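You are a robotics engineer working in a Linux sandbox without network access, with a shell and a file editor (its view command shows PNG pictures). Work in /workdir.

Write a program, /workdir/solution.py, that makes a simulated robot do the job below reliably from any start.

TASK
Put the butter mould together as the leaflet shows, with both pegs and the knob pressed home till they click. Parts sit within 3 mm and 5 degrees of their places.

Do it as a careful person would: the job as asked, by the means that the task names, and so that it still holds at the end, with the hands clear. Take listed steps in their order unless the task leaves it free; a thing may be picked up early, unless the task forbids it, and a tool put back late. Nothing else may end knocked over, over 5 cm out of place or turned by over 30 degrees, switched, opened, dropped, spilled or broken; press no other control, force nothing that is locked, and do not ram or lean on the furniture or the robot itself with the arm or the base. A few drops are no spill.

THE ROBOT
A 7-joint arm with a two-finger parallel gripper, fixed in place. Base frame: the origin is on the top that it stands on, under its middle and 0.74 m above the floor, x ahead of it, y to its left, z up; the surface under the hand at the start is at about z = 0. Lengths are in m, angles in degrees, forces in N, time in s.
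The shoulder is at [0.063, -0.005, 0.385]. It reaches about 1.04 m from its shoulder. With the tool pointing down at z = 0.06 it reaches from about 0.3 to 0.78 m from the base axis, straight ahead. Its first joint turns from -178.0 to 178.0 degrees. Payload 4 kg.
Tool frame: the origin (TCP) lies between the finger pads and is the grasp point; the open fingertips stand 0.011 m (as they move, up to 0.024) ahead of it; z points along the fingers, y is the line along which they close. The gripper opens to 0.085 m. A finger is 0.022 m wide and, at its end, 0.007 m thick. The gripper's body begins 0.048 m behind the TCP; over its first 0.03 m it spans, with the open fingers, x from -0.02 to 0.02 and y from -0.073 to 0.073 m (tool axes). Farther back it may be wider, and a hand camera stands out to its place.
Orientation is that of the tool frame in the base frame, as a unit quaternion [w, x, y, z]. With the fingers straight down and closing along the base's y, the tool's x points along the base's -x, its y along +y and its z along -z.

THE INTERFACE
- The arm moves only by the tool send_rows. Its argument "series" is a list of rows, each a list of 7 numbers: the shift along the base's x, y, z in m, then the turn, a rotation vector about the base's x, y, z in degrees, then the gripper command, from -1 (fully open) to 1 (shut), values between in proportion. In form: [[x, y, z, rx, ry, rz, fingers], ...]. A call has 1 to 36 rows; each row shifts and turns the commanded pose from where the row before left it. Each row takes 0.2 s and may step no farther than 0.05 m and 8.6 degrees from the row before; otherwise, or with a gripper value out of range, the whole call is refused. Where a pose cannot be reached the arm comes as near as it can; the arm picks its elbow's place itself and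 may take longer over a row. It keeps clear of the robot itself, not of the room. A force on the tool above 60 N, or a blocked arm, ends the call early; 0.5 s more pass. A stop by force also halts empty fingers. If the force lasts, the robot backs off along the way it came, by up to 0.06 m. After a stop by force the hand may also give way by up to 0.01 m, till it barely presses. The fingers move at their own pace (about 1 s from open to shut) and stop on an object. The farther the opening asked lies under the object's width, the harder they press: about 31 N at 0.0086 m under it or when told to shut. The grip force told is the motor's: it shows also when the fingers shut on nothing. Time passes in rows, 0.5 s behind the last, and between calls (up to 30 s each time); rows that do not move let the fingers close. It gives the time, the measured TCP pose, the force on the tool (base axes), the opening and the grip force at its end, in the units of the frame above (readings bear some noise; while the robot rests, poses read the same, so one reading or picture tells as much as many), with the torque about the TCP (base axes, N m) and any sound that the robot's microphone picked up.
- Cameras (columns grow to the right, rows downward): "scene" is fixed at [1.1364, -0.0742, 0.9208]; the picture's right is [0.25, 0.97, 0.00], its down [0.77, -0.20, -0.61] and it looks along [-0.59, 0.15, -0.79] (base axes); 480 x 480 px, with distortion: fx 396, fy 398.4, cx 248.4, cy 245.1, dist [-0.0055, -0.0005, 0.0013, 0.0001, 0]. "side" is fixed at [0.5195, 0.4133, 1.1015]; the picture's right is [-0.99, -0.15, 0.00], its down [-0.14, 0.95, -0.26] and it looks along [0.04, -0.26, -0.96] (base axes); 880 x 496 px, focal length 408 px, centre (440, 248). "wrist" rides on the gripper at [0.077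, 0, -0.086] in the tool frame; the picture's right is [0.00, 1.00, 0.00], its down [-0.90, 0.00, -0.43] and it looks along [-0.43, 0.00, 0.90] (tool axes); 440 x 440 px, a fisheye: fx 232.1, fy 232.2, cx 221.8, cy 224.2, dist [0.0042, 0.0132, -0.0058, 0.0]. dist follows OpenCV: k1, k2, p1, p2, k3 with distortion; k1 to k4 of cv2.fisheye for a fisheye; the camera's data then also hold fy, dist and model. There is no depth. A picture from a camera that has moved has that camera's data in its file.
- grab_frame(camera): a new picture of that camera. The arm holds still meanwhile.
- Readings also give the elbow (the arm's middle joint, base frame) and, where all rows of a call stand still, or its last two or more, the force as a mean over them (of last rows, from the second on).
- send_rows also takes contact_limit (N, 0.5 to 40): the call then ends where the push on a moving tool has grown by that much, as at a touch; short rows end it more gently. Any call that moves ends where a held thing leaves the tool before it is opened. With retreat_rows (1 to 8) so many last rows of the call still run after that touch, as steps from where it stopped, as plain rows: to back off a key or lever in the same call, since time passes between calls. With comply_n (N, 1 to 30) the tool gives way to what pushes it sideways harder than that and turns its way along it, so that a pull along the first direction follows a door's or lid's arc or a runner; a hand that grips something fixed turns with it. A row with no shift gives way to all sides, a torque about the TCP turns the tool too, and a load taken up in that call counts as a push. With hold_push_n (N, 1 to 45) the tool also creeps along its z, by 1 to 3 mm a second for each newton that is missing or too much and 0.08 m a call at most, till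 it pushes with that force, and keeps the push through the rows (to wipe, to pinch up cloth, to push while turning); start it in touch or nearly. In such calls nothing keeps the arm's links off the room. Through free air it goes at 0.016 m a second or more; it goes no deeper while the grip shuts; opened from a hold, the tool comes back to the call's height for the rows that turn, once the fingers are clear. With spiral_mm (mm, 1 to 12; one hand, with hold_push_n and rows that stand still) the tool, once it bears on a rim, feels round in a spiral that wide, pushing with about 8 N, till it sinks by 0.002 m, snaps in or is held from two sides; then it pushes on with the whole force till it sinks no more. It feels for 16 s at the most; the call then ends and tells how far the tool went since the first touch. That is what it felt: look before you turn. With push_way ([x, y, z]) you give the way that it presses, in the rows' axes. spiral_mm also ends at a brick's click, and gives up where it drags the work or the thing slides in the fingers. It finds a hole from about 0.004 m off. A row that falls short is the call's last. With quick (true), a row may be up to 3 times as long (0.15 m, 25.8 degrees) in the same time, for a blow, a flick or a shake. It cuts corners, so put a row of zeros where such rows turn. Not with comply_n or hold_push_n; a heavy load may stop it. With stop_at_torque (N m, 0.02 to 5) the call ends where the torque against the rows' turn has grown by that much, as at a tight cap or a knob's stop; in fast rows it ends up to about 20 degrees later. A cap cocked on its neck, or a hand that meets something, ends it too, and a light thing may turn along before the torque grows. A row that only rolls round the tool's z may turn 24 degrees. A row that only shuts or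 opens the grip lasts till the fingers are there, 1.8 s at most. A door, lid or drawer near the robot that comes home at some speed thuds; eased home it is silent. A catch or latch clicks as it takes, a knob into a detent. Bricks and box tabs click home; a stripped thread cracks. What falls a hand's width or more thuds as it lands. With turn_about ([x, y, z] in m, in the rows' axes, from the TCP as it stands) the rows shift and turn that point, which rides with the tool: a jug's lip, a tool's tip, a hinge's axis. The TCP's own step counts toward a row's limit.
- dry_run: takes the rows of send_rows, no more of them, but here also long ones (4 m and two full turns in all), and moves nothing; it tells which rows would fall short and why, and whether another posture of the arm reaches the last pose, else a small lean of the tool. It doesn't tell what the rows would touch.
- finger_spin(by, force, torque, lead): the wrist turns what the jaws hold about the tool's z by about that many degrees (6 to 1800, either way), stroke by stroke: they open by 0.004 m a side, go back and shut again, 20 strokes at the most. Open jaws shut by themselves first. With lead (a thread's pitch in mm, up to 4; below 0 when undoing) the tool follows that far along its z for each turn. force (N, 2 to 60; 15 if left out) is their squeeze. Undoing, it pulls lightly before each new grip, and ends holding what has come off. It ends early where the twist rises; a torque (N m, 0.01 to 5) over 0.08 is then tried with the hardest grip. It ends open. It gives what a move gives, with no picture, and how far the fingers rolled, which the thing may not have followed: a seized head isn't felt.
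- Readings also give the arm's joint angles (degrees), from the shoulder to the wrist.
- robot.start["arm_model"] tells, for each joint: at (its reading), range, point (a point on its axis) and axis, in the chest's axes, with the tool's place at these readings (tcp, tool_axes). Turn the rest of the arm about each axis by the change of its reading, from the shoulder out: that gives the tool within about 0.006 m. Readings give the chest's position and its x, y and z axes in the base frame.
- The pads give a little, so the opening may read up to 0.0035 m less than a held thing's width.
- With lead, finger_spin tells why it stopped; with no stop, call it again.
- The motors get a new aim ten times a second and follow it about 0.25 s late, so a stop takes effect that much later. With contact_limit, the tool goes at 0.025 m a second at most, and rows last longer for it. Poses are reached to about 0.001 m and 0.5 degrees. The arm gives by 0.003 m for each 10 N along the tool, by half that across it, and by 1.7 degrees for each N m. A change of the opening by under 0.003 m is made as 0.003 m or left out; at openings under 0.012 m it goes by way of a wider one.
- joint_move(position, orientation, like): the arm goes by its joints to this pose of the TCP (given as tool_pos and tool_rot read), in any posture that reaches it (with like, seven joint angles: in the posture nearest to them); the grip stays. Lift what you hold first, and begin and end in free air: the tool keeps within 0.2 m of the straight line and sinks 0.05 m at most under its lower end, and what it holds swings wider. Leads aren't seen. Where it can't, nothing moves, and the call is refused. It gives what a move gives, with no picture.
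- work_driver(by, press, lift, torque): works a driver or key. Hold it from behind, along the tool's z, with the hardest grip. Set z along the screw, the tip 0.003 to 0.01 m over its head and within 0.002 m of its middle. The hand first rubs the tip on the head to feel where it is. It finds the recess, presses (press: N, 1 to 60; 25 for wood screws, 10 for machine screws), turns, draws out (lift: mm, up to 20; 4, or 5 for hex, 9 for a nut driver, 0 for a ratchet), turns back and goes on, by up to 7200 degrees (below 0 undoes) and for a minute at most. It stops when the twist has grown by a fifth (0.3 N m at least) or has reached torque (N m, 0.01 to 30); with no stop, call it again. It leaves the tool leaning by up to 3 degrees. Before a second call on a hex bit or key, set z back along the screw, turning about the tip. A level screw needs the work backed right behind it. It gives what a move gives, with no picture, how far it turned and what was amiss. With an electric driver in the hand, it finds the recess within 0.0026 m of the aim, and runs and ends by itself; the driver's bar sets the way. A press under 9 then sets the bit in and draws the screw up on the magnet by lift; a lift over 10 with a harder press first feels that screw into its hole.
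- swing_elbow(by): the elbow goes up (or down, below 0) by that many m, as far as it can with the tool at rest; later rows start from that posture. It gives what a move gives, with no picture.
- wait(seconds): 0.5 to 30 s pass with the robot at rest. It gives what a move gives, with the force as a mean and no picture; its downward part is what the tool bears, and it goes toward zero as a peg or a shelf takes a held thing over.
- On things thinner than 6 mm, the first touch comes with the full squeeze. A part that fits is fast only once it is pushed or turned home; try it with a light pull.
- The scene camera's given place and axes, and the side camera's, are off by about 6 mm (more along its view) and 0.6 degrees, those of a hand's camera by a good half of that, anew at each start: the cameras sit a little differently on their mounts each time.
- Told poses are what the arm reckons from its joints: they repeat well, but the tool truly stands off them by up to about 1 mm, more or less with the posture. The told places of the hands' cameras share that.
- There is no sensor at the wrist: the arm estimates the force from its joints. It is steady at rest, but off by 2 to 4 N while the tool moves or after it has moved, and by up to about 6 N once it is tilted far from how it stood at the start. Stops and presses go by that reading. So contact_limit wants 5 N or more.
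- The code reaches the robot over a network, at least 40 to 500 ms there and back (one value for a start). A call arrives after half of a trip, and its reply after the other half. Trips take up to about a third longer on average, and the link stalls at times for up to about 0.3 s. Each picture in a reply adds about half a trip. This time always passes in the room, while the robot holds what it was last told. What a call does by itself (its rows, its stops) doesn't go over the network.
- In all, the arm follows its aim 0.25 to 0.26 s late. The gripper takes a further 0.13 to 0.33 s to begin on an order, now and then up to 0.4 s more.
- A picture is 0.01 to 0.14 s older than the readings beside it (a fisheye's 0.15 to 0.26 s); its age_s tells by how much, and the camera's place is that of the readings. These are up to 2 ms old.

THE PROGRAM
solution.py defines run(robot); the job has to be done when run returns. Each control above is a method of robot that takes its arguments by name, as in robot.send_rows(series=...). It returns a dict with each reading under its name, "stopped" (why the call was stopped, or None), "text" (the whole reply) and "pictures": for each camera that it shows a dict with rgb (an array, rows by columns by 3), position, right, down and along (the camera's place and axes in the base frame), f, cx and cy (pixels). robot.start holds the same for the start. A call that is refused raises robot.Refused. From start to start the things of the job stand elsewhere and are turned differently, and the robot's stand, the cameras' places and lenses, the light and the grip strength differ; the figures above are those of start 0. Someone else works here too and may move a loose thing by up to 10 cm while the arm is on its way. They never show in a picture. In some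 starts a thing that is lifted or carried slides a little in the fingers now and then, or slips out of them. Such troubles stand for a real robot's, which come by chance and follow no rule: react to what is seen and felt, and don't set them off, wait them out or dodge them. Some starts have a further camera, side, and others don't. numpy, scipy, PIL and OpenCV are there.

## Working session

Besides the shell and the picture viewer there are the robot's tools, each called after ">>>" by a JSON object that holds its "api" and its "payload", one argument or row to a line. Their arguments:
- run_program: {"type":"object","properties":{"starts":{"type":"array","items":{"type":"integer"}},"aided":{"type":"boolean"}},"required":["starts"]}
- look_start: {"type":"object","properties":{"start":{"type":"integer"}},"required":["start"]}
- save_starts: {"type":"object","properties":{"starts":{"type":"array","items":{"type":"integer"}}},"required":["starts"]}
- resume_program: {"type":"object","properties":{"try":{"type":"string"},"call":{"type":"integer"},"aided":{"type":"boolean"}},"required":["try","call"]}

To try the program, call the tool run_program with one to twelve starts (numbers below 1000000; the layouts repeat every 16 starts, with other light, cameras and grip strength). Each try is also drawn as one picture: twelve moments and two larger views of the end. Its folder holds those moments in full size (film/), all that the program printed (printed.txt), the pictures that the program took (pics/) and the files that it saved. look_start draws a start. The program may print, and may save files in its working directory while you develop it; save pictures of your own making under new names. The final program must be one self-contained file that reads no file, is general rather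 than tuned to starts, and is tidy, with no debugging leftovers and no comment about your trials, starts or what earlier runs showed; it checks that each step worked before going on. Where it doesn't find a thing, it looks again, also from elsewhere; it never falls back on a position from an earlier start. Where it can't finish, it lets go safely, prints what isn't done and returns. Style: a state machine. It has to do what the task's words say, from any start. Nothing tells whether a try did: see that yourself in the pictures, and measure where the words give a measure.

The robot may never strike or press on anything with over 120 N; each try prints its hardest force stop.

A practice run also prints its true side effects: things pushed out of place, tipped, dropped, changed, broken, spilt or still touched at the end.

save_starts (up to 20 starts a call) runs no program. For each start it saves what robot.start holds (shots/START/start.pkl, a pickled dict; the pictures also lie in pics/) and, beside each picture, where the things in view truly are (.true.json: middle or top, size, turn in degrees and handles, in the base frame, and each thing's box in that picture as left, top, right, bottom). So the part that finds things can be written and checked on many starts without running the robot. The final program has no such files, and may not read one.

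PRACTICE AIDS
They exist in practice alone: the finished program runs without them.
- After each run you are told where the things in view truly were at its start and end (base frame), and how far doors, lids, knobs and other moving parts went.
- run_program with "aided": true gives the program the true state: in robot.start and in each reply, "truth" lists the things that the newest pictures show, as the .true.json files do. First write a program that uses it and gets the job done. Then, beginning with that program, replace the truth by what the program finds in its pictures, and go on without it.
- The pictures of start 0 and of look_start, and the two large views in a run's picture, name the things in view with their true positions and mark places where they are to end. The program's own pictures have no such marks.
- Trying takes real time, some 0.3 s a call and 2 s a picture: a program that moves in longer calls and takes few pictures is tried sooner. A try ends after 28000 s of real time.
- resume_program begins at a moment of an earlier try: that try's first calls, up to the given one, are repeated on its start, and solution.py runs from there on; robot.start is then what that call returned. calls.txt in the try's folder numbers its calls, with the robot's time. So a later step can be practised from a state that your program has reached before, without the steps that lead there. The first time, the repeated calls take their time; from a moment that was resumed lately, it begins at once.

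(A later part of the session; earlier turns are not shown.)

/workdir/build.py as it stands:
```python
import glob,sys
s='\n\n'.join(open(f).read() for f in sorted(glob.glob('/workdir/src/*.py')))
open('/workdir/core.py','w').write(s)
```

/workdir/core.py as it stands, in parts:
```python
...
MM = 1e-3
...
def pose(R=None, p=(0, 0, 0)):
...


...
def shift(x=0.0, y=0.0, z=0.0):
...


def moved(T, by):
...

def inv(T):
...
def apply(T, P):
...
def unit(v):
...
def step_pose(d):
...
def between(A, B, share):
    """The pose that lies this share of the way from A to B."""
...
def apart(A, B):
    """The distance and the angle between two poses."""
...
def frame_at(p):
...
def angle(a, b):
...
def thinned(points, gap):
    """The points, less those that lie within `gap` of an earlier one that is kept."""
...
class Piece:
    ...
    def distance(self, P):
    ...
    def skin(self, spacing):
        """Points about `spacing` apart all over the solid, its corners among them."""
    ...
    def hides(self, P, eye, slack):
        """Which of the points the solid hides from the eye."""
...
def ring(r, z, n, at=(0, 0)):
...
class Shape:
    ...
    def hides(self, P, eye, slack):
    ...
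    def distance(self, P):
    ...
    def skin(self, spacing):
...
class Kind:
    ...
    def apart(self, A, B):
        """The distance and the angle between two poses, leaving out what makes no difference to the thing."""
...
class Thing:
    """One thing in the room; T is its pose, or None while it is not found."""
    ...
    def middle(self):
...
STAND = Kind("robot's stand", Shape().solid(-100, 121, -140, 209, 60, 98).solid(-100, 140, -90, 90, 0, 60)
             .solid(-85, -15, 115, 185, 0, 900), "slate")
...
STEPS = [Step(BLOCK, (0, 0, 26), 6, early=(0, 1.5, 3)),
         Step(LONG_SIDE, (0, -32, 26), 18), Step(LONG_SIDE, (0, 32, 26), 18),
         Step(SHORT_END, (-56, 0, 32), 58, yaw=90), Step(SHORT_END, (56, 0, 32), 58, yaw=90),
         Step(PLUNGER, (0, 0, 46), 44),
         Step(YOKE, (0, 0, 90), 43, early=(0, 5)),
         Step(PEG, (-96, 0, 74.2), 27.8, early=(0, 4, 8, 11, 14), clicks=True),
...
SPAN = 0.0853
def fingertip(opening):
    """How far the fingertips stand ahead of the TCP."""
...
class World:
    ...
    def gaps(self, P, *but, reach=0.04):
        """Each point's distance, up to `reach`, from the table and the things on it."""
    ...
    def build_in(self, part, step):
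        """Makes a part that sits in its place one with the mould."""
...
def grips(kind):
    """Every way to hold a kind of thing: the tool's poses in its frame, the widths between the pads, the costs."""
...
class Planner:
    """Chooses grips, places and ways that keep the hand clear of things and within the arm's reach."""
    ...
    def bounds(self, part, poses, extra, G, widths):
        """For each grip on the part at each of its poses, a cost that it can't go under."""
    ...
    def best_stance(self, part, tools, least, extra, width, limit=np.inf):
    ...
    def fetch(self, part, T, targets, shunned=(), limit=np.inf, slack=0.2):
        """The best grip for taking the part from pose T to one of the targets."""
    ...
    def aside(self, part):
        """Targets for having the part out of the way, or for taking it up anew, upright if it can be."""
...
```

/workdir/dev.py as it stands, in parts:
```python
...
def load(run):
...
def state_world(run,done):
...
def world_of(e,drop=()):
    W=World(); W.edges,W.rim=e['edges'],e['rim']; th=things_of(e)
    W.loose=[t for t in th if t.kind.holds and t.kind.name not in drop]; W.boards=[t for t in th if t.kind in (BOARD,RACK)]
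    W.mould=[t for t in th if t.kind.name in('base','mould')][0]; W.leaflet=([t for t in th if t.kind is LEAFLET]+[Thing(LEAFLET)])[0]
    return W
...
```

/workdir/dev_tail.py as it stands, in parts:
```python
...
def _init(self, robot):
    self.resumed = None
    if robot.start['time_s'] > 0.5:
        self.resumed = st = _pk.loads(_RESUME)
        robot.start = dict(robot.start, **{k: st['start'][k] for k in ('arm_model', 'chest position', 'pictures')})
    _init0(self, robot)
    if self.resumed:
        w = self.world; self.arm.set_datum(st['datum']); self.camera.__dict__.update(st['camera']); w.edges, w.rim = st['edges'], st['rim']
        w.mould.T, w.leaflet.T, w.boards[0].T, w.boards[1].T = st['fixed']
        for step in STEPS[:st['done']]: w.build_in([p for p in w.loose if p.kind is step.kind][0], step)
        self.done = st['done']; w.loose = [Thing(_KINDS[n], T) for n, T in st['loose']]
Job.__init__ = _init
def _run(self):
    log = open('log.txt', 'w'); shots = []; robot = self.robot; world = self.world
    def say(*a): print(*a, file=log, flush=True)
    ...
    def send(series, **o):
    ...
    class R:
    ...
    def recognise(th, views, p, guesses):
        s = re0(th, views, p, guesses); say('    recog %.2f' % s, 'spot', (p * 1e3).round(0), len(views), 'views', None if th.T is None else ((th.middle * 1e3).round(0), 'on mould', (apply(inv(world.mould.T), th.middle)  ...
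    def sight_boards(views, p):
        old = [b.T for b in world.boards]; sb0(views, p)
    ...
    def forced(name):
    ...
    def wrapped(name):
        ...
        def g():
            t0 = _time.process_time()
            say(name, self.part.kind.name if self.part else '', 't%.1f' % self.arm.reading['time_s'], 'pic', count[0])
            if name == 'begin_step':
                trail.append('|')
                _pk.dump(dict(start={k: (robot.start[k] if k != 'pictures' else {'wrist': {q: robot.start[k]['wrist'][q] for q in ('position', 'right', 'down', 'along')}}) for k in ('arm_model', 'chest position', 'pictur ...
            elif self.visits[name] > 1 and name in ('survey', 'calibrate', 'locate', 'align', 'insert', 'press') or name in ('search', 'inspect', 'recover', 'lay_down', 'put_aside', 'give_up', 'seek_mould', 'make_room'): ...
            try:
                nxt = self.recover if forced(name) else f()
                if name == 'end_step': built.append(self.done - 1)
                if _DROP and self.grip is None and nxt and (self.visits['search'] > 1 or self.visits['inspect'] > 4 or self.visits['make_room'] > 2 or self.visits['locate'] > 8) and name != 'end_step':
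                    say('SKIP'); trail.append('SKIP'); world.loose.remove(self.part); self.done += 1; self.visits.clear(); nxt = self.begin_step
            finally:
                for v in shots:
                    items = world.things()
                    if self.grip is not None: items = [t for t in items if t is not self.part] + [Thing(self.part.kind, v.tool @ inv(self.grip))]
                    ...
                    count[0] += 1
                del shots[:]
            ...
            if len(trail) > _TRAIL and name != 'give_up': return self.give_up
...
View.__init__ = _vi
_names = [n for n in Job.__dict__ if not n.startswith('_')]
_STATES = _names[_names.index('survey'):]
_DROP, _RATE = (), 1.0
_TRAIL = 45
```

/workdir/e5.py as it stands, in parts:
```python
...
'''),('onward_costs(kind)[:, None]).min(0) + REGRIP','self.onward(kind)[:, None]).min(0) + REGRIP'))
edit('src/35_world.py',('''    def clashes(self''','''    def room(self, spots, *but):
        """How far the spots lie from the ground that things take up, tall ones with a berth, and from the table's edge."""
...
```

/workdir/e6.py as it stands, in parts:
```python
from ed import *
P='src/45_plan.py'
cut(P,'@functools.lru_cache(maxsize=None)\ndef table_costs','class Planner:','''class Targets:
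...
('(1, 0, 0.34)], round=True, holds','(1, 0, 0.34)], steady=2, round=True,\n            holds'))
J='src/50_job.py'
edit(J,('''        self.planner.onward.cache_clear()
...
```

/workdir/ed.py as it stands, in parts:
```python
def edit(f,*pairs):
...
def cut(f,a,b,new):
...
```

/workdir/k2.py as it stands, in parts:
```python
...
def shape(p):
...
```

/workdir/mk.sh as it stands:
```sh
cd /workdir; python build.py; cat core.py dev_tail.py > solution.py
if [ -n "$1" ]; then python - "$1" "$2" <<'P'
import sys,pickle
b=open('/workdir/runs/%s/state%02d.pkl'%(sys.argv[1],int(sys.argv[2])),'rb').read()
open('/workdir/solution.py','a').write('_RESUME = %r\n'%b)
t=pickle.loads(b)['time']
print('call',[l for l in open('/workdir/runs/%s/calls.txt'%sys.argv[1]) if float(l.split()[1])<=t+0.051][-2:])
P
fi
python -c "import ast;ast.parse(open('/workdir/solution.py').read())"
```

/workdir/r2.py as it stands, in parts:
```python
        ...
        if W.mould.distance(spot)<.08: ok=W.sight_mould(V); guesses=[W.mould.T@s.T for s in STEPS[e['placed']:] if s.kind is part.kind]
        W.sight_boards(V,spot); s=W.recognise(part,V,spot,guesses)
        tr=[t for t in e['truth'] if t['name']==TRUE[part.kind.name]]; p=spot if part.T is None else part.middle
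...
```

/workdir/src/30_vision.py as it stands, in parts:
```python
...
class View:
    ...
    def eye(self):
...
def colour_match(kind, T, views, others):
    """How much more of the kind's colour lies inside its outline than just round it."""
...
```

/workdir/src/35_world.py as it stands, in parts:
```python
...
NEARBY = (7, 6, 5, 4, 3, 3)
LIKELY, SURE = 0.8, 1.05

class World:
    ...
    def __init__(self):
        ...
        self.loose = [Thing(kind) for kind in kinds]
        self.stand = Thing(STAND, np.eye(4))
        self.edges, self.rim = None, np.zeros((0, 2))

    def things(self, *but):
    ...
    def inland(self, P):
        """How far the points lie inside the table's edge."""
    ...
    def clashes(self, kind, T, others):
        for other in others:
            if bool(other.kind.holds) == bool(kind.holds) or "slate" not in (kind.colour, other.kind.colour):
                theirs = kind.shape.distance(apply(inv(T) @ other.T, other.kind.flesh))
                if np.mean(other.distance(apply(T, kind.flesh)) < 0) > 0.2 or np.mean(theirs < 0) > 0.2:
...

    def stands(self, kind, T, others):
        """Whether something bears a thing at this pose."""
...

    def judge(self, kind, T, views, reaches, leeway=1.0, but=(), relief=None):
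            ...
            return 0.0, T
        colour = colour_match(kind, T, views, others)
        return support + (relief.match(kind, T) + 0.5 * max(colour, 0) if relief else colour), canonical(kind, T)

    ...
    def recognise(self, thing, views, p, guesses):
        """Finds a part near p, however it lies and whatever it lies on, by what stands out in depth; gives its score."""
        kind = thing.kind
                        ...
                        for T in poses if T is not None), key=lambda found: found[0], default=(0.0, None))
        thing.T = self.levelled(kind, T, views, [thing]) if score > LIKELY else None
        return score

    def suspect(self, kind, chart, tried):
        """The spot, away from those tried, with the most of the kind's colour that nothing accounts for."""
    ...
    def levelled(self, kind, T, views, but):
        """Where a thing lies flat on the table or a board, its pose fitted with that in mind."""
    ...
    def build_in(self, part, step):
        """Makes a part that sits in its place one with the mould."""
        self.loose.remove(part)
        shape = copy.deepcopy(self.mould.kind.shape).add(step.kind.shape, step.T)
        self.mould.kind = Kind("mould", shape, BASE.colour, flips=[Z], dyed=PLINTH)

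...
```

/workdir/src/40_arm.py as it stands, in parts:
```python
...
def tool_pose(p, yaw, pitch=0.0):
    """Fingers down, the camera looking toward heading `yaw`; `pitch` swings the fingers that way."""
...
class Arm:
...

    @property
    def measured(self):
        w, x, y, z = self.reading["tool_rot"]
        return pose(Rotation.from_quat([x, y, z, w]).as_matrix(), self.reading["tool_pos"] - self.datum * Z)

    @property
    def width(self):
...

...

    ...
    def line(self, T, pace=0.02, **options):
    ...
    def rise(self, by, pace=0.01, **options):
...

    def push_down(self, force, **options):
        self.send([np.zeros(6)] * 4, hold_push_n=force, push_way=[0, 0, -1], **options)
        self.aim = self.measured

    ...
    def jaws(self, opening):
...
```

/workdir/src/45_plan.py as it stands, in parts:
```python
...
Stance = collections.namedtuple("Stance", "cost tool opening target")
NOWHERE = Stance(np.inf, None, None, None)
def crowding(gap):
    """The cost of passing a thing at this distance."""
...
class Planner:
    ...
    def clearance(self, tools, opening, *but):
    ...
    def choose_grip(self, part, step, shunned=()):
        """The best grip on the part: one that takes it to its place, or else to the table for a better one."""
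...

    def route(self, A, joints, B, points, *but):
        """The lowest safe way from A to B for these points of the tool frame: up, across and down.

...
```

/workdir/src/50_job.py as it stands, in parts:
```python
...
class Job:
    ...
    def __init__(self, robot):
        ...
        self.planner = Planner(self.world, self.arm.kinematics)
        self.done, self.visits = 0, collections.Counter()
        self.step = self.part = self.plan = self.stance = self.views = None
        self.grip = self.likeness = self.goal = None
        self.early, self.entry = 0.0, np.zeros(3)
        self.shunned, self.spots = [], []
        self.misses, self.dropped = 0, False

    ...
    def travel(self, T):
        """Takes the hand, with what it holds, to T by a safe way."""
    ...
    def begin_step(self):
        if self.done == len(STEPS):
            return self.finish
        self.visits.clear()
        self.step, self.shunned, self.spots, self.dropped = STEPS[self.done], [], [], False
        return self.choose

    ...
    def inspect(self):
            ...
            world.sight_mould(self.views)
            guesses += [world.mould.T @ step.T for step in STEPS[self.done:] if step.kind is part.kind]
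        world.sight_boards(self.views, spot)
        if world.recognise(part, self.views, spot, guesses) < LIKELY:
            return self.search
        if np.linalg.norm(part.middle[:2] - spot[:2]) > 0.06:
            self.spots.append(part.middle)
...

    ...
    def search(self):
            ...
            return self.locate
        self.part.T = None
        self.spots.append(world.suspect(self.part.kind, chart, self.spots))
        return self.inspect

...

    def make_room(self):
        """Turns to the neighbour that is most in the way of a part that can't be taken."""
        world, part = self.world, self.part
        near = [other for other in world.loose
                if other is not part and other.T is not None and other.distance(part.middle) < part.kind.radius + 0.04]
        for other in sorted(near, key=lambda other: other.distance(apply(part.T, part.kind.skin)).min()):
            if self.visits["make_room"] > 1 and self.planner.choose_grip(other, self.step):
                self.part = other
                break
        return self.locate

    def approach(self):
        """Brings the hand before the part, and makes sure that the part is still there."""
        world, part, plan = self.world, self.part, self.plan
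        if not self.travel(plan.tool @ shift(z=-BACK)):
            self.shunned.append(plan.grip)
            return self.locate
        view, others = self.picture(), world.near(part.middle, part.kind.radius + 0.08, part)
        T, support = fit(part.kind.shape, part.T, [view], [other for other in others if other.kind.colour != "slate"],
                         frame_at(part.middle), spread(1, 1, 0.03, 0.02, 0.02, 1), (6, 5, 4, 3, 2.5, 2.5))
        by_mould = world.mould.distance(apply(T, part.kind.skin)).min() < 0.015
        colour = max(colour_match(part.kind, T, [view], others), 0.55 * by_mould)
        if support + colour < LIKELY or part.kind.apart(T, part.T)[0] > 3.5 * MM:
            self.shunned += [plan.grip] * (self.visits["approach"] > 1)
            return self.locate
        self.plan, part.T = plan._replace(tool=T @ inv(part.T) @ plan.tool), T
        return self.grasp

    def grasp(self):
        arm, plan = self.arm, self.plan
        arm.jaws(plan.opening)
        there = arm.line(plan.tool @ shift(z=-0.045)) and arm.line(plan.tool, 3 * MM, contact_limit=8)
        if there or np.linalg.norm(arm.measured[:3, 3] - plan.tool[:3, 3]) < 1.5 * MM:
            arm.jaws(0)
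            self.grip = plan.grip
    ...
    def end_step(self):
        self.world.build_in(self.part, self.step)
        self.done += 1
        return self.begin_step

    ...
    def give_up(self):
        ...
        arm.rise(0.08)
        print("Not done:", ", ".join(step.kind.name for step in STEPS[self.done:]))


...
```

```bash
cd /workdir && cat > drop.py <<'E'
"""offline toy: drops a part into the modelled scene, to get plausible rest poses for testing the planner"""
from dev import *
import sys,time
@functools.lru_cache(None)
def body(kind):
    P=np.random.default_rng(0).uniform(kind.corners.min(0),kind.corners.max(0),(40000,3)); P=P[kind.shape.distance(P)<0]; c=P.mean(0); P=P-c
    I=(P**2).sum(1).mean()*np.eye(3)-P.T@P/len(P)
    return c,np.linalg.inv(I),kind.shape.skin(3*MM if kind.radius>.03 else 2*MM)-c
def drop(W,part,T,v=(0,0,0),w=(0,0,0),tmax=1.6,mu=.5):
    c,Ii,S=body(part.kind); R=T[:3,:3].copy(); x=apply(T,c); v=np.array(v,float); w=np.array(w,float); dt=4e-4; still=0
    for it in range(int(tmax/dt/6)):
        r=S@R.T; g=W.gaps(x+r,part,reach=.006); sp=np.linalg.norm(v)+np.linalg.norm(w)*part.kind.radius
        k=np.flatnonzero(g<min(.0058,sp*dt*6+3e-4))
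        if len(k)>60: k=k[np.argsort(g[k])[:240]]; k=k[::max(1,len(k)//60)]
        if len(k):
            p0=x+r[k]; n=W.gaps(p0[:,None]+1e-5*np.eye(3),part,reach=.007)-g[k,None]; n=unit(n); d0=g[k]-(n*p0).sum(1); s=S[k]
        Iw=R@Ii@R.T
        for _ in range(6):
            a=np.array([0,0,-9.81]); al=np.zeros(3)
            if len(k):
                r=s@R.T; dep=-(d0+(n*(x+r)).sum(1)); on=dep>0
                if on.any():
                    r,nn,dep=r[on],n[on],dep[on]; u=v+r@np.array([[0,w[2],-w[1]],[-w[2],0,w[0]],[w[1],-w[0],0]]); un=(u*nn).sum(1); ut=u-un[:,None]*nn
                    fn=np.maximum(1.2e5*np.minimum(dep,.003)-300*un,0)/len(dep); st=np.sqrt((ut*ut).sum(1))+1e-9
                    f=fn[:,None]*nn-ut*(np.minimum(mu*fn,350*st/len(dep))/st)[:,None]; a=a+f.sum(0); M=r.T@f; al=Iw@np.array([M[1,2]-M[2,1],M[2,0]-M[0,2],M[0,1]-M[1,0]]); w=w*(1-3*dt)
            v=v+a*dt; w=w+al*dt; x=x+v*dt; R=cv2.Rodrigues(w*dt)[0]@R
        still=still+1 if sp<.02 and len(k) else 0
        if still>40: break
    return pose(R,x-R@c)
def setup(run,done):
    W,K=state_world(run,0)
    for s in STEPS[:done]: W.build_in(min([p for p in W.loose if p.kind is s.kind],key=lambda p:np.linalg.norm(p.middle[:2])),s)
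    st=STEPS[done]; part=min([p for p in W.loose if p.kind is st.kind],key=lambda p:np.linalg.norm(p.middle[:2]))
    return W,K,st,part
if __name__=='__main__':
    rng=np.random.default_rng(int(sys.argv[1])); out=[]; runs=['018_start35','018_start36','017_start32','017_start33','017_start34','017_start47']
    for i in range(int(sys.argv[2])):
        run,done=rng.choice(runs),i%11; W,K,st,part=setup(run,done); phase=rng.choice(['lift','mid','align']); G=W.mould.T@st.T; v=np.zeros(3); t0=time.time()
        if phase=='lift': T=moved(part.T,rng.uniform(.02,.12)*Z)
        elif phase=='align': T=moved(G,(st.depth+rng.uniform(.005,.06))*Z)
        else:
            T=between(part.T,G,rng.uniform(.05,.95)); T[2,3]=max(G[2,3]+st.depth+.045,.13); v=unit((G[:3,3]-part.T[:3,3])*(1,1,0))*rng.uniform(0,.15)
        m=apply(T,part.kind.middle); T=frame_at(m+rng.normal(0,.002,3))@step_pose(np.r_[0,0,0,rng.normal(0,.08,3)])@frame_at(-m)@T
        T=drop(W,part,T,v,rng.normal(0,1.5,3)); m=apply(T,part.kind.middle)
        out.append((run,done,phase,T)); print(i,run[-2:],st.kind.name,phase,(apply(inv(W.mould.T),m)*1e3).round(0),T[2,:3].round(2),'%.1f'%(W.gaps(apply(T,part.kind.skin),part).min()*1e3),'%.1fs'%(time.time()-t0),flush=True)
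        pickle.dump(out,open('v/drops%s.pkl'%sys.argv[1],'wb'))
E
(timeout 500 python drop.py 1 110 > v/a.txt & timeout 500 python drop.py 2 110 > v/b.txt; wait); head -24 v/a.txt; wc -l v/a.txt v/b.txt
```

```text
0 32 carved block mid [26.  6. 42.] [-0.  0.  1.] -0.1 0.5s
1 34 long side lift [-336.   37.   16.] [-0.   -0.95 -0.3 ] -0.8 0.9s
2 35 long side align [-26.  73.  32.] [-0.23 -0.92 -0.31] -0.1 0.7s
3 34 short end align [-49.   0.  86.] [-0.01 -0.79  0.62] -1.1 1.0s
4 34 short end mid [ -83. -189.    6.] [-0.  1. -0.] -0.2 0.7s
5 47 plunger align [  1.   2. 132.] [-0.1  -0.16  0.98] -0.2 0.4s
6 47 yoke align [  11. -102.   16.] [0.01 0.37 0.93] -0.2 1.1s
7 35 peg mid [155.   2.  11.] [ 0.71  0.69 -0.13] -0.1 0.5s
8 33 peg mid [ 274. -189.    9.] [-0.84 -0.55  0.01] -0.2 0.2s
9 35 collar align [ -0.   0. 108.] [-0.  0.  1.] -0.1 1.5s
10 34 knob lift [ 391. -194.   14.] [-0. -0.  1.] -0.1 0.3s
11 35 carved block lift [216.  18.  18.] [0. 0. 1.] -0.1 0.3s
12 32 long side align [-0. -6. 52.] [-0. -1.  0.] -0.1 2.4s
13 34 long side mid [-253.  -61.   16.] [-0.13  0.99  0.03] -0.8 0.3s
14 35 short end mid [-206.   20.   14.] [ 0. -1. -0.] -0.2 1.8s
15 32 short end mid [-131.   -6.   57.] [ 0.92 -0.4   0.02] -0.2 0.7s
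16 32 plunger align [ -2.   3. 132.] [-0.09 -0.12  0.99] -0.3 0.2s
17 47 yoke mid [-90. 189.  22.] [-0.  0.  1.] -0.2 0.4s
18 34 peg lift [ 160. -200.   16.] [-0.98  0.18  0.02] -0.1 0.3s
19 33 peg lift [ 294. -208.    9.] [-0.98  0.2   0.02] -0.2 0.3s
20 33 collar mid [141.  34.   6.] [-0.  0.  1.] -0.1 0.3s
21 47 knob mid [ 81. 234.  23.] [-0.  0.  1.] -0.1 0.3s
22 36 carved block mid [ 30. 139.  21.] [ 0.01 -0.26  0.96] -0.1 1.1s
23 33 long side align [-13. -34.  48.] [ 0.3  -0.9   0.31] -0.1 0.5s
  110 v/a.txt
  110 v/b.txt
  220 total
```

```bash
cd /workdir && cat > d2.py <<'E'
from drop import *
D=pickle.load(open('v/drops%s.pkl'%sys.argv[1],'rb')); sel=list(map(int,sys.argv[2:])); bad=[]
for i,(run,done,phase,T) in enumerate(D):
    if sel and i not in sel: continue
    W,K,st,part=setup(run,done); part.T=T; P=Planner(W,K); t0=time.time()
    if part.kind.apart(T,W.mould.T@st.T)[0]<.003 and part.kind.apart(T,W.mould.T@st.T)[1]<4: continue
    pl=P.fetch(part,T,P.aside(part),slack=8.)
    if not pl or sel: bad.append(i); print(i,run[-2:],st.kind.name,phase,(apply(inv(W.mould.T),part.middle)*1e3).round(0),T[2,:3].round(2),'r%.2f'%np.linalg.norm(part.middle[:2]),pl and round(pl.cost),'%.1fs'%(time.time()-t0),flush=True)
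print(*bad)
E
(timeout 560 python d2.py 1 > v/a.txt & timeout 560 python d2.py 2 > v/b.txt; wait); cat v/a.txt v/b.txt
```

```text
24 35 long side lift [-261.   -4.   33.] [-0.01  0.78  0.62] r0.72 None 6.4s
25 47 short end lift [  36. -323.   23.] [-0.  1. -0.] r0.68 None 0.8s
26 32 short end mid [-151.   -1.   19.] [0.01 0.98 0.18] r0.68 None 3.5s
36 34 short end lift [-318. -126.   14.] [0. 1. 0.] r0.79 None 0.7s
40 34 peg lift [ 176. -199.   16.] [-0.84 -0.55  0.02] r0.55 None 3.7s
58 35 short end lift [-295.  -53.   43.] [0.17 0.54 0.82] r0.77 None 20.7s
61 47 yoke mid [ -10. -101.   16.] [-0.    0.45  0.89] r0.49 None 0.3s
67 47 long side lift [ -72. -335.   31.] [0.   0.84 0.55] r0.63 None 6.5s
80 47 short end lift [  37. -336.   23.] [ 0.01  1.   -0.  ] r0.69 None 0.8s
1 36 long side lift [ -41. -315.   32.] [-0.   0.8  0.6] r0.68 None 6.9s
15 32 short end lift [-269.  -88.   18.] [-0.07  0.95 -0.31] r0.83 None 4.9s
23 33 long side lift [-274.   41.   34.] [0.   0.76 0.65] r0.71 None 5.2s
34 32 long side lift [-243.   85.   34.] [-0.    0.76  0.65] r0.70 None 4.0s
35 34 long side align [-1.  9. 52.] [0. 1. 0.] r0.45 None 0.3s
37 32 short end lift [-263.  -96.   15.] [-0.    0.95 -0.32] r0.83 None 1.4s
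```

```bash
cd /workdir && cat > d3.py <<'E'
from drop import *
import core
cases=[(1,i) for i in (24,25,26,36,40,58,61,67,80)]+[(2,i) for i in (1,15,23,34,35,37)]
for f,i in cases[int(sys.argv[1])::2]:
    run,done,phase,T=pickle.load(open('v/drops%s.pkl'%f,'rb'))[i]
    W,K,st,part=setup(run,done); part.T=T; P=Planner(W,K); t0=time.time(); res=[]
    def any_pick():
        G,widths,own=grips(part.kind); poses=T@part.kind.symmetries; picks=P.bounds(part,poses,0.,G,widths); ok=np.flatnonzero(np.isfinite(picks.min(1))); n=0
        for g in ok[np.argsort((own+picks.min(1))[ok])][:400]:
            s=P.best_stance(part,poses@G[g],picks[g],np.zeros(len(poses)),widths[g])
            if s.tool is not None: return len(ok),round(float(s.cost+own[g]))
        return len(ok),None
    res.append(any_pick()); st0=K.strain; K.strain=lambda T:0.; res.append(any_pick()); K.strain=st0
    W.loose=[part]; part.T=T=drop(W,part,T); res.append(any_pick())
    print(f,i,run[-2:],st.kind.name,(part.middle*1e3).round(0),T[2,:3].round(2),'pick / nokin / alone',res,'%.0fs'%(time.time()-t0),flush=True)
E
(timeout 560 python d3.py 0 > v/a.txt & timeout 560 python d3.py 1 > v/b.txt; wait); cat v/a.txt v/b.txt
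```

```text
1 24 35 long side [720. -65.  20.] [-0.    0.98 -0.2 ] pick / nokin / alone [(344, None), (344, None), (186, 4)] 5s
1 26 32 short end [685.   8.  19.] [0.   0.98 0.18] pick / nokin / alone [(228, None), (228, 10), (226, None)] 4s
1 40 34 peg [471. 277.  16.] [-0.83 -0.56  0.02] pick / nokin / alone [(144, None), (144, None), (144, None)] 8s
1 61 47 yoke [486.  55.  17.] [-0.    0.44  0.9 ] pick / nokin / alone [(49, None), (49, None), (45, None)] 3s
1 80 47 short end [688. -74.  24.] [ 0.01  1.   -0.  ] pick / nokin / alone [(0, None), (0, None), (414, 3)] 0s
2 15 32 short end [829. -14.  18.] [-0.07  0.95 -0.31] pick / nokin / alone [(400, None), (400, 3), (400, None)] 0s
2 34 32 long side [ 696. -112.   24.] [-0.  1. -0.] pick / nokin / alone [(310, None), (310, None), (1080, 1)] 2s
2 37 32 short end [831.  -4.  15.] [-0.    0.95 -0.32] pick / nokin / alone [(148, None), (148, 5), (148, None)] 0s
1 25 47 short end [678. -66.  24.] [-0.  1. -0.] pick / nokin / alone [(0, None), (0, None), (376, 3)] 2s
1 36 34 short end [ 777. -118.   14.] [-0.  1. -0.] pick / nokin / alone [(0, None), (0, None), (0, None)] 2s
1 58 35 short end [789. -56.  21.] [ 0.12  0.99 -0.07] pick / nokin / alone [(768, None), (768, 4), (482, 6)] 1s
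1 67 47 long side [ 614. -148.   24.] [ 0.  1. -0.] pick / nokin / alone [(310, None), (310, None), (1112, 5)] 6s
2 1 36 long side [ 669. -124.   24.] [-0.  1. -0.] pick / nokin / alone [(332, None), (332, None), (1108, 1)] 4s
2 23 33 long side [ 706. -102.   24.] [ 0.  1. -0.] pick / nokin / alone [(312, None), (312, None), (1006, 2)] 2s
2 35 34 long side [454.   5.  52.] [0. 1. 0.] pick / nokin / alone [(0, None), (0, None), (0, None)] 2s
```

```bash
cd /workdir && python - <<'E'
from ed import *
edit('src/45_plan.py',('''    def route(self, A, joints''','''    def choose_drag(self, part):
        """Where to set the shut fingertips on a part, and the way along which to draw it toward open ground; or None."""
        world, skin, ways = self.world, apply(part.T, part.kind.skin), []
        touching = min(world.gaps(skin, part).min(), 0) - 1.5 * MM
        for direction in ring(1, 0, 24):
            for way in np.outer(np.arange(0.01, 0.1, 0.01), direction):
                if world.gaps(skin + way, part).min() < touching:
                    break
                reach = np.linalg.norm((part.middle + way - self.kinematics.shoulder)[:2])
                room = np.clip(world.room((skin + way)[::4, :2], part), -0.08, 0.03).mean()
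                if np.linalg.norm(way) > 0.025 and world.inland(part.middle + way) > 0.04:
                    ways.append((room - 0.15 * abs(reach - 0.47), way))
        top = skin[~part.kind.shape.hides(part.kind.skin, apply(inv(part.T), part.middle + Z), 0.3 * MM)]
        spots = thinned(top[np.argsort(np.linalg.norm((top - part.middle)[:, :2], axis=1))], 0.012)[:6]
        for _, way in sorted(ways, key=lambda entry: -entry[0])[:40:2]:
            best = NOWHERE
            for (k, spot), yaw, pitch in itertools.product(enumerate(spots), range(0, 360, 45), (0, 25, -25)):
                tool = tool_pose(spot, yaw, pitch) @ shift(z=-fingertip(0))
                tools = [moved(tool, by) for by in (0.05 * Z, 0.02 * Z, 0 * Z, way / 3, way / 1.5, way)]
                cost = k + abs(pitch) / 12 + max(map(self.kinematics.strain, tools))
                if cost < best.cost:
                    cost += crowding(self.clearance(tools, 0, part))
                    best = Stance(cost, tool, 0, None) if cost < best.cost else best
            if best.tool is not None:
                return best.tool, way
        return None

    def route(self, A, joints'''))
cut('src/50_job.py','    def make_room(self):','    def approach(self):','''    def make_room(self):
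        """After a second look, turns to the neighbour that is most in the way of a part that can't be taken."""
        if self.visits["make_room"] == 1:
            return self.locate
        skin = apply(self.part.T, self.part.kind.skin)
        gaps = {other: other.distance(skin).min() for other in self.world.things(self.part) if other.kind.holds}
        for other in sorted(gaps, key=gaps.get):
            if gaps[other] < 0.025 and self.planner.choose_grip(other, self.step):
                self.part = other
                return self.locate
        return self.drag

    def drag(self):
        """Draws a part that can't be gripped toward open ground, with the shut fingertips resting on it."""
        arm, part = self.arm, self.part
        tool, way = self.planner.choose_drag(part) or (None, None)
        if tool is None or not self.travel(moved(tool, 0.05 * Z)):
            return self.locate
        arm.jaws(0)
        arm.line(moved(tool, 0.015 * Z))
        arm.line(moved(tool, -5 * MM * Z), 2 * MM, contact_limit=5)
        start, resting = arm.aim, arm.force
        for _ in range(round(np.linalg.norm(way) / 0.01)):
            arm.push_down(7, slide=0.01 * unit(way))
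            if np.linalg.norm((arm.force - resting)[:2]) > 14:
                break
        part.T = moved(part.T, (arm.aim - start)[:3, 3])
        arm.rise(0.06)
        arm.jaws(SPAN)
        self.dropped = True
        self.spots.append(part.middle)
        return self.inspect

''')
edit('src/40_arm.py',('''    def push_down(self, force, **options):
        self.send([np.zeros(6)] * 4, hold_push_n''','''    def push_down(self, force, slide=(0, 0, 0), **options):
        self.send([np.r_[slide, 0, 0, 0] / 4] * 4, hold_push_n'''),('''    @property
    def joints(self):''','''    @property
    def force(self):
        return np.array(self.reading["contact_force"], float)

    @property
    def joints(self):'''))
edit('src/35_world.py',('LIKELY, SURE = 0.8, 1.05','FAINT, LIKELY, SURE = 0.5, 0.8, 1.05'),
('''        self.stand = Thing(STAND, np.eye(4))
''','''        self.stand, self.todo = Thing(STAND, np.eye(4)), list(STEPS)
'''),
('''        for other in others:
            if bool(other.kind.holds) == bool(kind.holds) or "slate" not in (kind.colour, other.kind.colour):
''','''        for other in others:
            if bool(other.kind.holds) == bool(kind.holds):
'''),
('''    def stands(self, kind, T, others):''','''    def sunk(self, kind, T):
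        """The share of a part's skin that lies within the mould, the seats that are still empty apart."""
        P = apply(inv(self.mould.T) @ T, kind.skin)
        P = P[self.mould.kind.shape.distance(P) < -2 * MM]
        for step in self.todo:
            P = P[step.kind.shape.distance(apply(inv(step.T), P)) > 1.5 * MM]
        return len(P) / len(kind.skin)

    def stands(self, kind, T, others):'''),
('''        colour = colour_match(kind, T, views, others)
        return support''','''        if kind.holds and self.mould in others:
            support -= 4 * self.sunk(kind, T)
        colour = colour_match(kind, T, views, others)
        return support'''),
('''what stands out in depth; gives its score."""''','''what stands out in depth: (score, pose)."""'''),
('''        thing.T = self.levelled(kind, T, views, [thing]) if score > LIKELY else None
        return score
''','''        return score, self.levelled(kind, T, views, [thing]) if score > FAINT else None
'''),
('''        self.loose.remove(part)
''','''        self.loose.remove(part)
        self.todo.remove(step)
'''))
edit('src/50_job.py',('''        self.done, self.visits = 0, collections.Counter()
''','''        self.visits = collections.Counter()
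'''),('''        self.shunned, self.spots = [], []
''','''        self.shunned, self.spots, self.hunches = [], [], []
'''),('''        if self.done == len(STEPS):
            return self.finish
        self.visits.clear()
        self.step, self.shunned, self.spots, self.dropped = STEPS[self.done], [], [], False
''','''        if not self.world.todo:
            return self.finish
        self.visits.clear()
        self.step, self.dropped = self.world.todo[0], False
        self.shunned, self.spots, self.hunches = [], [], []
'''),('for step in STEPS[self.done:] if step.kind is part.kind]','for step in world.todo if step.kind is part.kind]'),
('''        if world.recognise(part, self.views, spot, guesses) < LIKELY:
            return self.search
''','''        score, T = world.recognise(part, self.views, spot, guesses)
        if T is None:
            return self.search
        if score < LIKELY and not any(np.all(np.array(part.kind.apart(T, U)) < (4 * MM, 6)) for U in self.hunches):
            self.hunches.append(T)
            return self.search
        part.T = T
'''),
('''        self.part.T = None
        self.spots.append(world.suspect(self.part.kind, chart, self.spots))
''','''        self.part.T = self.hunches[-1] if self.hunches and self.visits["search"] % 2 else None
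        self.spots.append(world.suspect(self.part.kind, chart, self.spots) if self.part.T is None else self.part.middle)
'''),('''        self.done += 1
''',''),('for step in STEPS[self.done:]))','for step in self.world.todo))'))
s=open('dev_tail.py').read()
s=s.replace("        self.done = st['done']; w.loose","        w.loose").replace("Job.__init__ = _init","Job.__init__ = _init\nJob.done = property(lambda self: len(STEPS) - len(self.world.todo))")
s=s.replace("world.loose.remove(self.part); self.done += 1; self.visits.clear(); nxt = self.begin_step","nxt = self.give_up")
s=s.replace("self.visits['search'] > 1 or self.visits['inspect'] > 4 or self.visits['make_room'] > 2 or self.visits['locate'] > 8) and name != 'end_step'","self.visits['search'] > 2 or self.visits['inspect'] > 7 or self.visits['make_room'] > 5 or self.visits['locate'] > 9) and name != 'end_step'")
s=s.replace("s = re0(th, views, p, guesses); say(","s, T = re0(th, views, p, guesses); th = Thing(th.kind, T); say(").replace("_TRUE.get(th.kind.name)]); return s\n    def sight_boards","_TRUE.get(th.kind.name)]); return s, T\n    def sight_boards")
s=s.replace("'make_room'): trail","'make_room', 'drag'): trail")
s=s.replace("nxt = self.recover if forced(name) else f()","nxt = self.recover if forced(name) else f()\n                if name == 'assess' and self.done in _DRAG and not self.visits['drag']: nxt = self.drag")
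s=s.replace("_DROP, _RATE = (), 1.0","_DROP, _RATE, _DRAG = (), 1.0, ()")
open('dev_tail.py','w').write(s)
edit('dev.py',("    W.mould=[t","    W.todo=[s for i,s in enumerate(STEPS) if i not in e.get('built',range(e['placed']))]\n    W.mould=[t"))
edit('r2.py',("s=W.recognise(part,V,spot,guesses)","s,part.T=W.recognise(part,V,spot,guesses)"))
E
sh mk.sh; cat > d4.py <<'E'
from drop import *
cases=[(1,i) for i in (24,25,26,36,40,58,61,67,80)]+[(2,i) for i in (1,15,23,34,35,37)]
for f,i in cases:
    run,done,phase,T=pickle.load(open('v/drops%s.pkl'%f,'rb'))[i]
    W,K,st,part=setup(run,done); part.T=T; P=Planner(W,K); t0=time.time(); r=P.choose_drag(part)
    print(f,i,run[-2:],st.kind.name,(part.middle*1e3).round(0),T[2,:3].round(2),r and ((r[1]*1e3).round(0),round(angle(r[0][:3,2],-Z))),'%.0fs'%(time.time()-t0),flush=True)
E
(python d4.py > v/a.txt & python r3.py > v/b.txt; wait); cat v/a.txt v/b.txt
```

```text
1 24 35 long side [712. -71.  33.] [-0.01  0.78  0.62] (array([-87., -23.,   0.]), 0) 0s
1 25 47 short end [678. -66.  24.] [-0.  1. -0.] (array([-78.,  45.,   0.]), 0) 0s
1 26 32 short end [685.   8.  19.] [0.01 0.98 0.18] (array([-64., -64.,   0.]), 0) 0s
1 36 34 short end [ 777. -118.   14.] [0. 1. 0.] (array([-68., -18.,   0.]), 0) 0s
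1 40 34 peg [471. 277.  16.] [-0.84 -0.55  0.02] (array([ 64., -64.,   0.]), 0) 0s
1 58 35 short end [771. -64.  44.] [0.17 0.54 0.82] (array([ 45., -78.,   0.]), 25) 0s
1 61 47 yoke [486.  55.  17.] [-0.    0.45  0.89] (array([ 43., -25.,   0.]), 0) 0s
1 67 47 long side [ 611. -153.   31.] [0.   0.84 0.55] (array([-78., -45.,   0.]), 0) 0s
1 80 47 short end [688. -74.  24.] [ 0.01  1.   -0.  ] (array([-78.,  45.,   0.]), 0) 0s
2 1 36 long side [ 664. -128.   32.] [-0.   0.8  0.6] (array([-87., -23.,   0.]), 0) 0s
2 15 32 short end [829. -14.  18.] [-0.07  0.95 -0.31] (array([-45.,  78.,   0.]), 25) 0s
2 23 33 long side [ 701. -108.   34.] [0.   0.76 0.65] (array([-87., -23.,   0.]), 0) 0s
2 34 32 long side [ 689. -117.   34.] [-0.    0.76  0.65] (array([-87., -23.,   0.]), 0) 0s
2 35 34 long side [454.   5.  52.] [0. 1. 0.] (array([-45., -78.,   0.]), 0) 0s
2 37 32 short end [831.  -4.  15.] [-0.    0.95 -0.32] (array([-45.,  78.,   0.]), 25) 0s
77 570 3.6 2.9 [([0.49, 0.099, 0.058], 0), ([0.405, 0.175, 0.023], 55)]
   1.45 #0 m 0.69->0.73 [405.9 174.6  23.6] 54
   1.12 #12 m 0.52->0.62 [405.7 174.9  23.4] 127
   1.12 #2 m 0.60->0.60 [399.8 180.6  17.5] 55
   1.10 #10 m 0.53->0.63 [404.3 177.6  20.7] 55
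117 74 2.9 3.2 [([0.429, 0.081, 0.061], 0), ([0.476, 0.17, 0.061], 41)]
   0.68 #1 m 0.38->0.34 [476.1 170.2  60. ] 41
   0.60 #0 m 0.42->0.22 [476.9 170.   60.7] 41
   0.49 #3 m 0.33->0.36 [489.6 166.   61.4] 41
   0.48 #2 m 0.36->0.34 [481.6 168.3  59.5] 139
157 83 3.3 2.7 [([0.461, 0.107, 0.109], 28)]
   0.96 #0 m 0.47->0.42 [460.9 106.5 109.6] 28
   0.59 #4 m 0.21->0.27 [460.9 106.6 109.3] 27
   0.58 #2 m 0.34->0.32 [460.9 106.6 109.3] 27
   0.46 #1 m 0.46->0.43 [477.2 138.7  41.9] 152
```

```bash
cd /workdir && sed -i "s/self.done in _DRAG and not self.visits\['drag'\]: nxt/self.done in _DRAG and self.dropped and nxt is self.plan_grip and not self.visits['drag']: nxt/" dev_tail.py && grep -c "nxt is self.plan_grip" dev_tail.py && sh mk.sh && echo "_DROP, _RATE, _TRAIL, _DRAG = range(11), 0.55, 90, (0, 1, 3, 6, 7, 9)" >> solution.py && python -c "import solution; print('ok')" && grep -n "self.done" src/*.py
```

```text
1
ok
```

>>> {"api": "run_program", "payload": {
  "starts": [37,38],
  "aided": true
}}

```text
start 37: the program crashed; ended at 0 s after 0 calls; force stops 0; side effects: none; picture: runs/019_start37/film.png
truly, at the start (base frame, m): butter mould base middle [0.553, 0.064, 0.045], turned 135.0 degrees; long side middle [0.713, -0.16, 0.04], turned 135.0 degrees; short end middle [0.789, -0.083, 0.037], turned 135.0 degrees; long side middle [0.751, -0.121, 0.04], turned 135.0 degrees; short end middle [0.827, -0.045, 0.037], turned 135.0 degrees; carved block middle [0.422, 0.243, 0.018], turned 135.0 degrees; plunger middle [0.334, 0.33, 0.052], turned 135.0 degrees; yoke middle [0.316, 0.224, 0.022], turned 135.0 degrees; stop collar middle [0.524, 0.345, 0.006], turned 180.0 degrees; yoke peg middle [0.502, 0.283, 0.031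], turned 135.0 degrees; yoke peg middle [0.452, 0.416, 0.009], turned -95.0 degrees; plunger knob middle [0.3, 0.445, 0.015], turned 110.0 degrees; butter board middle [0.378, 0.286, 0.013], turned 135.0 degrees
truly, at the end (base frame, m): butter mould base middle [0.553, 0.064, 0.045], turned 135.0 degrees; long side middle [0.713, -0.16, 0.04], turned 135.0 degrees; short end middle [0.789, -0.083, 0.037], turned 135.0 degrees; long side middle [0.751, -0.121, 0.04], turned 135.0 degrees; short end middle [0.827, -0.045, 0.037], turned 135.0 degrees; carved block middle [0.422, 0.243, 0.018], turned 135.0 degrees; plunger middle [0.334, 0.33, 0.052], turned 135.0 degrees; yoke middle [0.316, 0.224, 0.022], turned 135.0 degrees; stop collar middle [0.524, 0.345, 0.006], turned 180.0 degrees; yoke peg middle [0.502, 0.283, 0.031], turned 135.0 degrees; yoke peg middle [0.452, 0.416, 0.009], turned -95.0 degrees; plunger knob middle [0.3, 0.445, 0.015], turned 110.0 degrees; butter board middle [0.378, 0.286, 0.013], turned 135.0 degrees
Traceback (most recent call last):
  File "solution.py", line 2117, in run
    Job(robot).run()
    ~~~~~~~~~~~~~~^^
  File "solution.py", line 2246, in _run
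    for name in _STATES: setattr(self, name, wrapped(name))
                         ~~~~~~~^^^^^^^^^^^^^^^^^^^^^^^^^^^
AttributeError: property '<lambda>' of 'Job' object has no setter

start 38: the program crashed; ended at 0 s after 0 calls; force stops 0; side effects: none; picture: runs/019_start38/film.png
truly, at the start (base frame, m): butter mould base middle [0.536, 0.064, 0.045], turned 138.0 degrees; long side middle [0.7, -0.196, 0.04], turned 136.0 degrees; short end middle [0.776, -0.119, 0.037], turned 136.0 degrees; long side middle [0.738, -0.158, 0.04], turned 136.0 degrees; short end middle [0.813, -0.08, 0.037], turned 136.0 degrees; carved block middle [0.387, 0.207, 0.018], turned 135.0 degrees; plunger middle [0.299, 0.295, 0.052], turned 135.0 degrees; yoke middle [0.251, 0.238, 0.022], turned 138.0 degrees; stop collar middle [0.406, 0.378, 0.01], turned -23.0 degrees; yoke peg middle [0.404, 0.279, 0.017], turned 44.0 degrees; yoke peg middle [0.428, 0.319, 0.017], turned 96.0 degrees; plunger knob middle [0.215, 0.378, 0.015], turned -173.0 degrees; leaflet middle [0.41, -0.376, 0.133], turned 139.0 degrees; slotted board middle [0.757, -0.138, 0.009], turned 136.0 degrees
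truly, at the end (base frame, m): butter mould base middle [0.536, 0.064, 0.045], turned 138.0 degrees; long side middle [0.7, -0.196, 0.04], turned 136.0 degrees; short end middle [0.776, -0.119, 0.037], turned 136.0 degrees; long side middle [0.738, -0.158, 0.04], turned 136.0 degrees; short end middle [0.813, -0.08, 0.037], turned 136.0 degrees; carved block middle [0.387, 0.207, 0.018], turned 135.0 degrees; plunger middle [0.299, 0.295, 0.052], turned 135.0 degrees; yoke middle [0.251, 0.238, 0.022], turned 138.0 degrees; stop collar middle [0.406, 0.378, 0.01], turned -23.0 degrees; yoke peg middle [0.404, 0.279, 0.017], turned 44.0 degrees; yoke peg middle [0.428, 0.319, 0.017], turned 96.0 degrees; plunger knob middle [0.215, 0.378, 0.015], turned -173.0 degrees; leaflet middle [0.41, -0.376, 0.133], turned 139.0 degrees; slotted board middle [0.757, -0.138, 0.009], turned 136.0 degrees
Traceback (most recent call last):
  File "solution.py", line 2117, in run
    Job(robot).run()
    ~~~~~~~~~~~~~~^^
  File "solution.py", line 2246, in _run
    for name in _STATES: setattr(self, name, wrapped(name))
                         ~~~~~~~^^^^^^^^^^^^^^^^^^^^^^^^^^^
AttributeError: property '<lambda>' of 'Job' object has no setter
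```

```bash
cd /workdir && sed -i "s/^_names = \[n for n in Job.__dict__ if not n.startswith('_')\]/_names = [n for n in Job.__dict__ if not n.startswith('_') and n != 'done']/" dev_tail.py && sh mk.sh && echo "_DROP, _RATE, _TRAIL, _DRAG = range(11), 0.55, 90, (0, 1, 3, 6, 7, 9)" >> solution.py && python -c "import solution; print(solution._STATES)"
```

```text
['survey', 'calibrate', 'begin_step', 'choose', 'locate', 'inspect', 'assess', 'search', 'plan_grip', 'make_room', 'drag', 'approach', 'grasp', 'lift', 'carry', 'align', 'seek_mould', 'insert', 'release', 'press', 'check', 'end_step', 'put_aside', 'lay_down', 'recover', 'finish', 'give_up']
```

>>> {"api": "run_program", "payload": {
  "starts": [37,38],
  "aided": true
}}

```text
start 37: the program ran to its end; ended at 1510 s after 706 calls; force stops 0; side effects: none; picture: runs/020_start37/film.png
truly, at the start (base frame, m): butter mould base middle [0.553, 0.064, 0.045], turned 135.0 degrees; long side middle [0.713, -0.16, 0.04], turned 135.0 degrees; short end middle [0.789, -0.083, 0.037], turned 135.0 degrees; long side middle [0.751, -0.121, 0.04], turned 135.0 degrees; short end middle [0.827, -0.045, 0.037], turned 135.0 degrees; carved block middle [0.422, 0.243, 0.018], turned 135.0 degrees; plunger middle [0.334, 0.33, 0.052], turned 135.0 degrees; yoke middle [0.316, 0.224, 0.022], turned 135.0 degrees; stop collar middle [0.524, 0.345, 0.006], turned 180.0 degrees; yoke peg middle [0.502, 0.283, 0.031], turned 135.0 degrees; yoke peg middle [0.452, 0.416, 0.009], turned -95.0 degrees; plunger knob middle [0.3, 0.445, 0.015], turned 110.0 degrees; butter board middle [0.378, 0.286, 0.013], turned 135.0 degrees
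truly, at the end (base frame, m): butter mould base middle [0.553, 0.064, 0.045], turned 135.0 degrees; long side middle [0.576, 0.087, 0.058], turned 135.0 degrees; short end middle [0.594, 0.025, 0.061], turned 45.0 degrees; long side middle [0.531, 0.041, 0.058], turned 135.0 degrees; short end middle [0.514, 0.104, 0.061], turned 45.0 degrees; carved block middle [0.553, 0.064, 0.036], turned 135.0 degrees; plunger middle [0.553, 0.063, 0.09], turned 135.0 degrees; yoke middle [0.553, 0.063, 0.096], turned 136.0 degrees; stop collar middle [0.524, 0.345, 0.006], turned 180.0 degrees; yoke peg middle [0.622, -0.004, 0.097], turned 135.0 degrees; yoke peg middle [0.483, 0.13, 0.116], turned 90.0 degrees; plunger knob middle [0.3, 0.445, 0.015], turned 110.0 degrees
Not done: peg, collar, knob
| | | DROP-align recover inspect | DROP-carry recover inspect drag inspect lay_down locate lay_down locate | | DROP-mid recover inspect inspect lay_down locate lay_down locate | | | lay_down locate DROP-align recover inspect search inspect search inspect search SKIP give_up t1510

start 38: the program ran to its end; ended at 743 s after 357 calls; force stops 0; side effects: none; picture: runs/020_start38/film.png
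truly, at the start (base frame, m): butter mould base middle [0.536, 0.064, 0.045], turned 138.0 degrees; long side middle [0.7, -0.196, 0.04], turned 136.0 degrees; short end middle [0.776, -0.119, 0.037], turned 136.0 degrees; long side middle [0.738, -0.158, 0.04], turned 136.0 degrees; short end middle [0.813, -0.08, 0.037], turned 136.0 degrees; carved block middle [0.387, 0.207, 0.018], turned 135.0 degrees; plunger middle [0.299, 0.295, 0.052], turned 135.0 degrees; yoke middle [0.251, 0.238, 0.022], turned 138.0 degrees; stop collar middle [0.406, 0.378, 0.01], turned -23.0 degrees; yoke peg middle [0.404, 0.279, 0.017], turned 44.0 degrees; yoke peg middle [0.428, 0.319, 0.017], turned 96.0 degrees; plunger knob middle [0.215, 0.378, 0.015], turned -173.0 degrees; leaflet middle [0.41, -0.376, 0.133], turned 139.0 degrees; slotted board middle [0.757, -0.138, 0.009], turned 136.0 degrees
truly, at the end (base frame, m): butter mould base middle [0.536, 0.064, 0.045], turned 138.0 degrees; long side middle [0.557, 0.088, 0.058], turned 138.0 degrees; short end middle [0.577, 0.027, 0.061], turned -132.0 degrees; long side middle [0.514, 0.04, 0.058], turned 138.0 degrees; short end middle [0.494, 0.102, 0.061], turned 48.0 degrees; carved block middle [0.536, 0.064, 0.036], turned 138.0 degrees; plunger middle [0.534, 0.064, 0.09], turned 138.0 degrees; yoke middle [0.251, 0.238, 0.022], turned 138.0 degrees; stop collar middle [0.406, 0.378, 0.01], turned -23.0 degrees; yoke peg middle [0.404, 0.279, 0.017], turned 44.0 degrees; yoke peg middle [0.428, 0.319, 0.017], turned 96.0 degrees; plunger knob middle [0.215, 0.378, 0.015], turned -173.0 degrees
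Not done: plunger, yoke, peg, peg, collar, knob
| | | DROP-align recover inspect | | DROP-align recover inspect | DROP-low recover inspect search inspect search inspect search SKIP give_up t743
```

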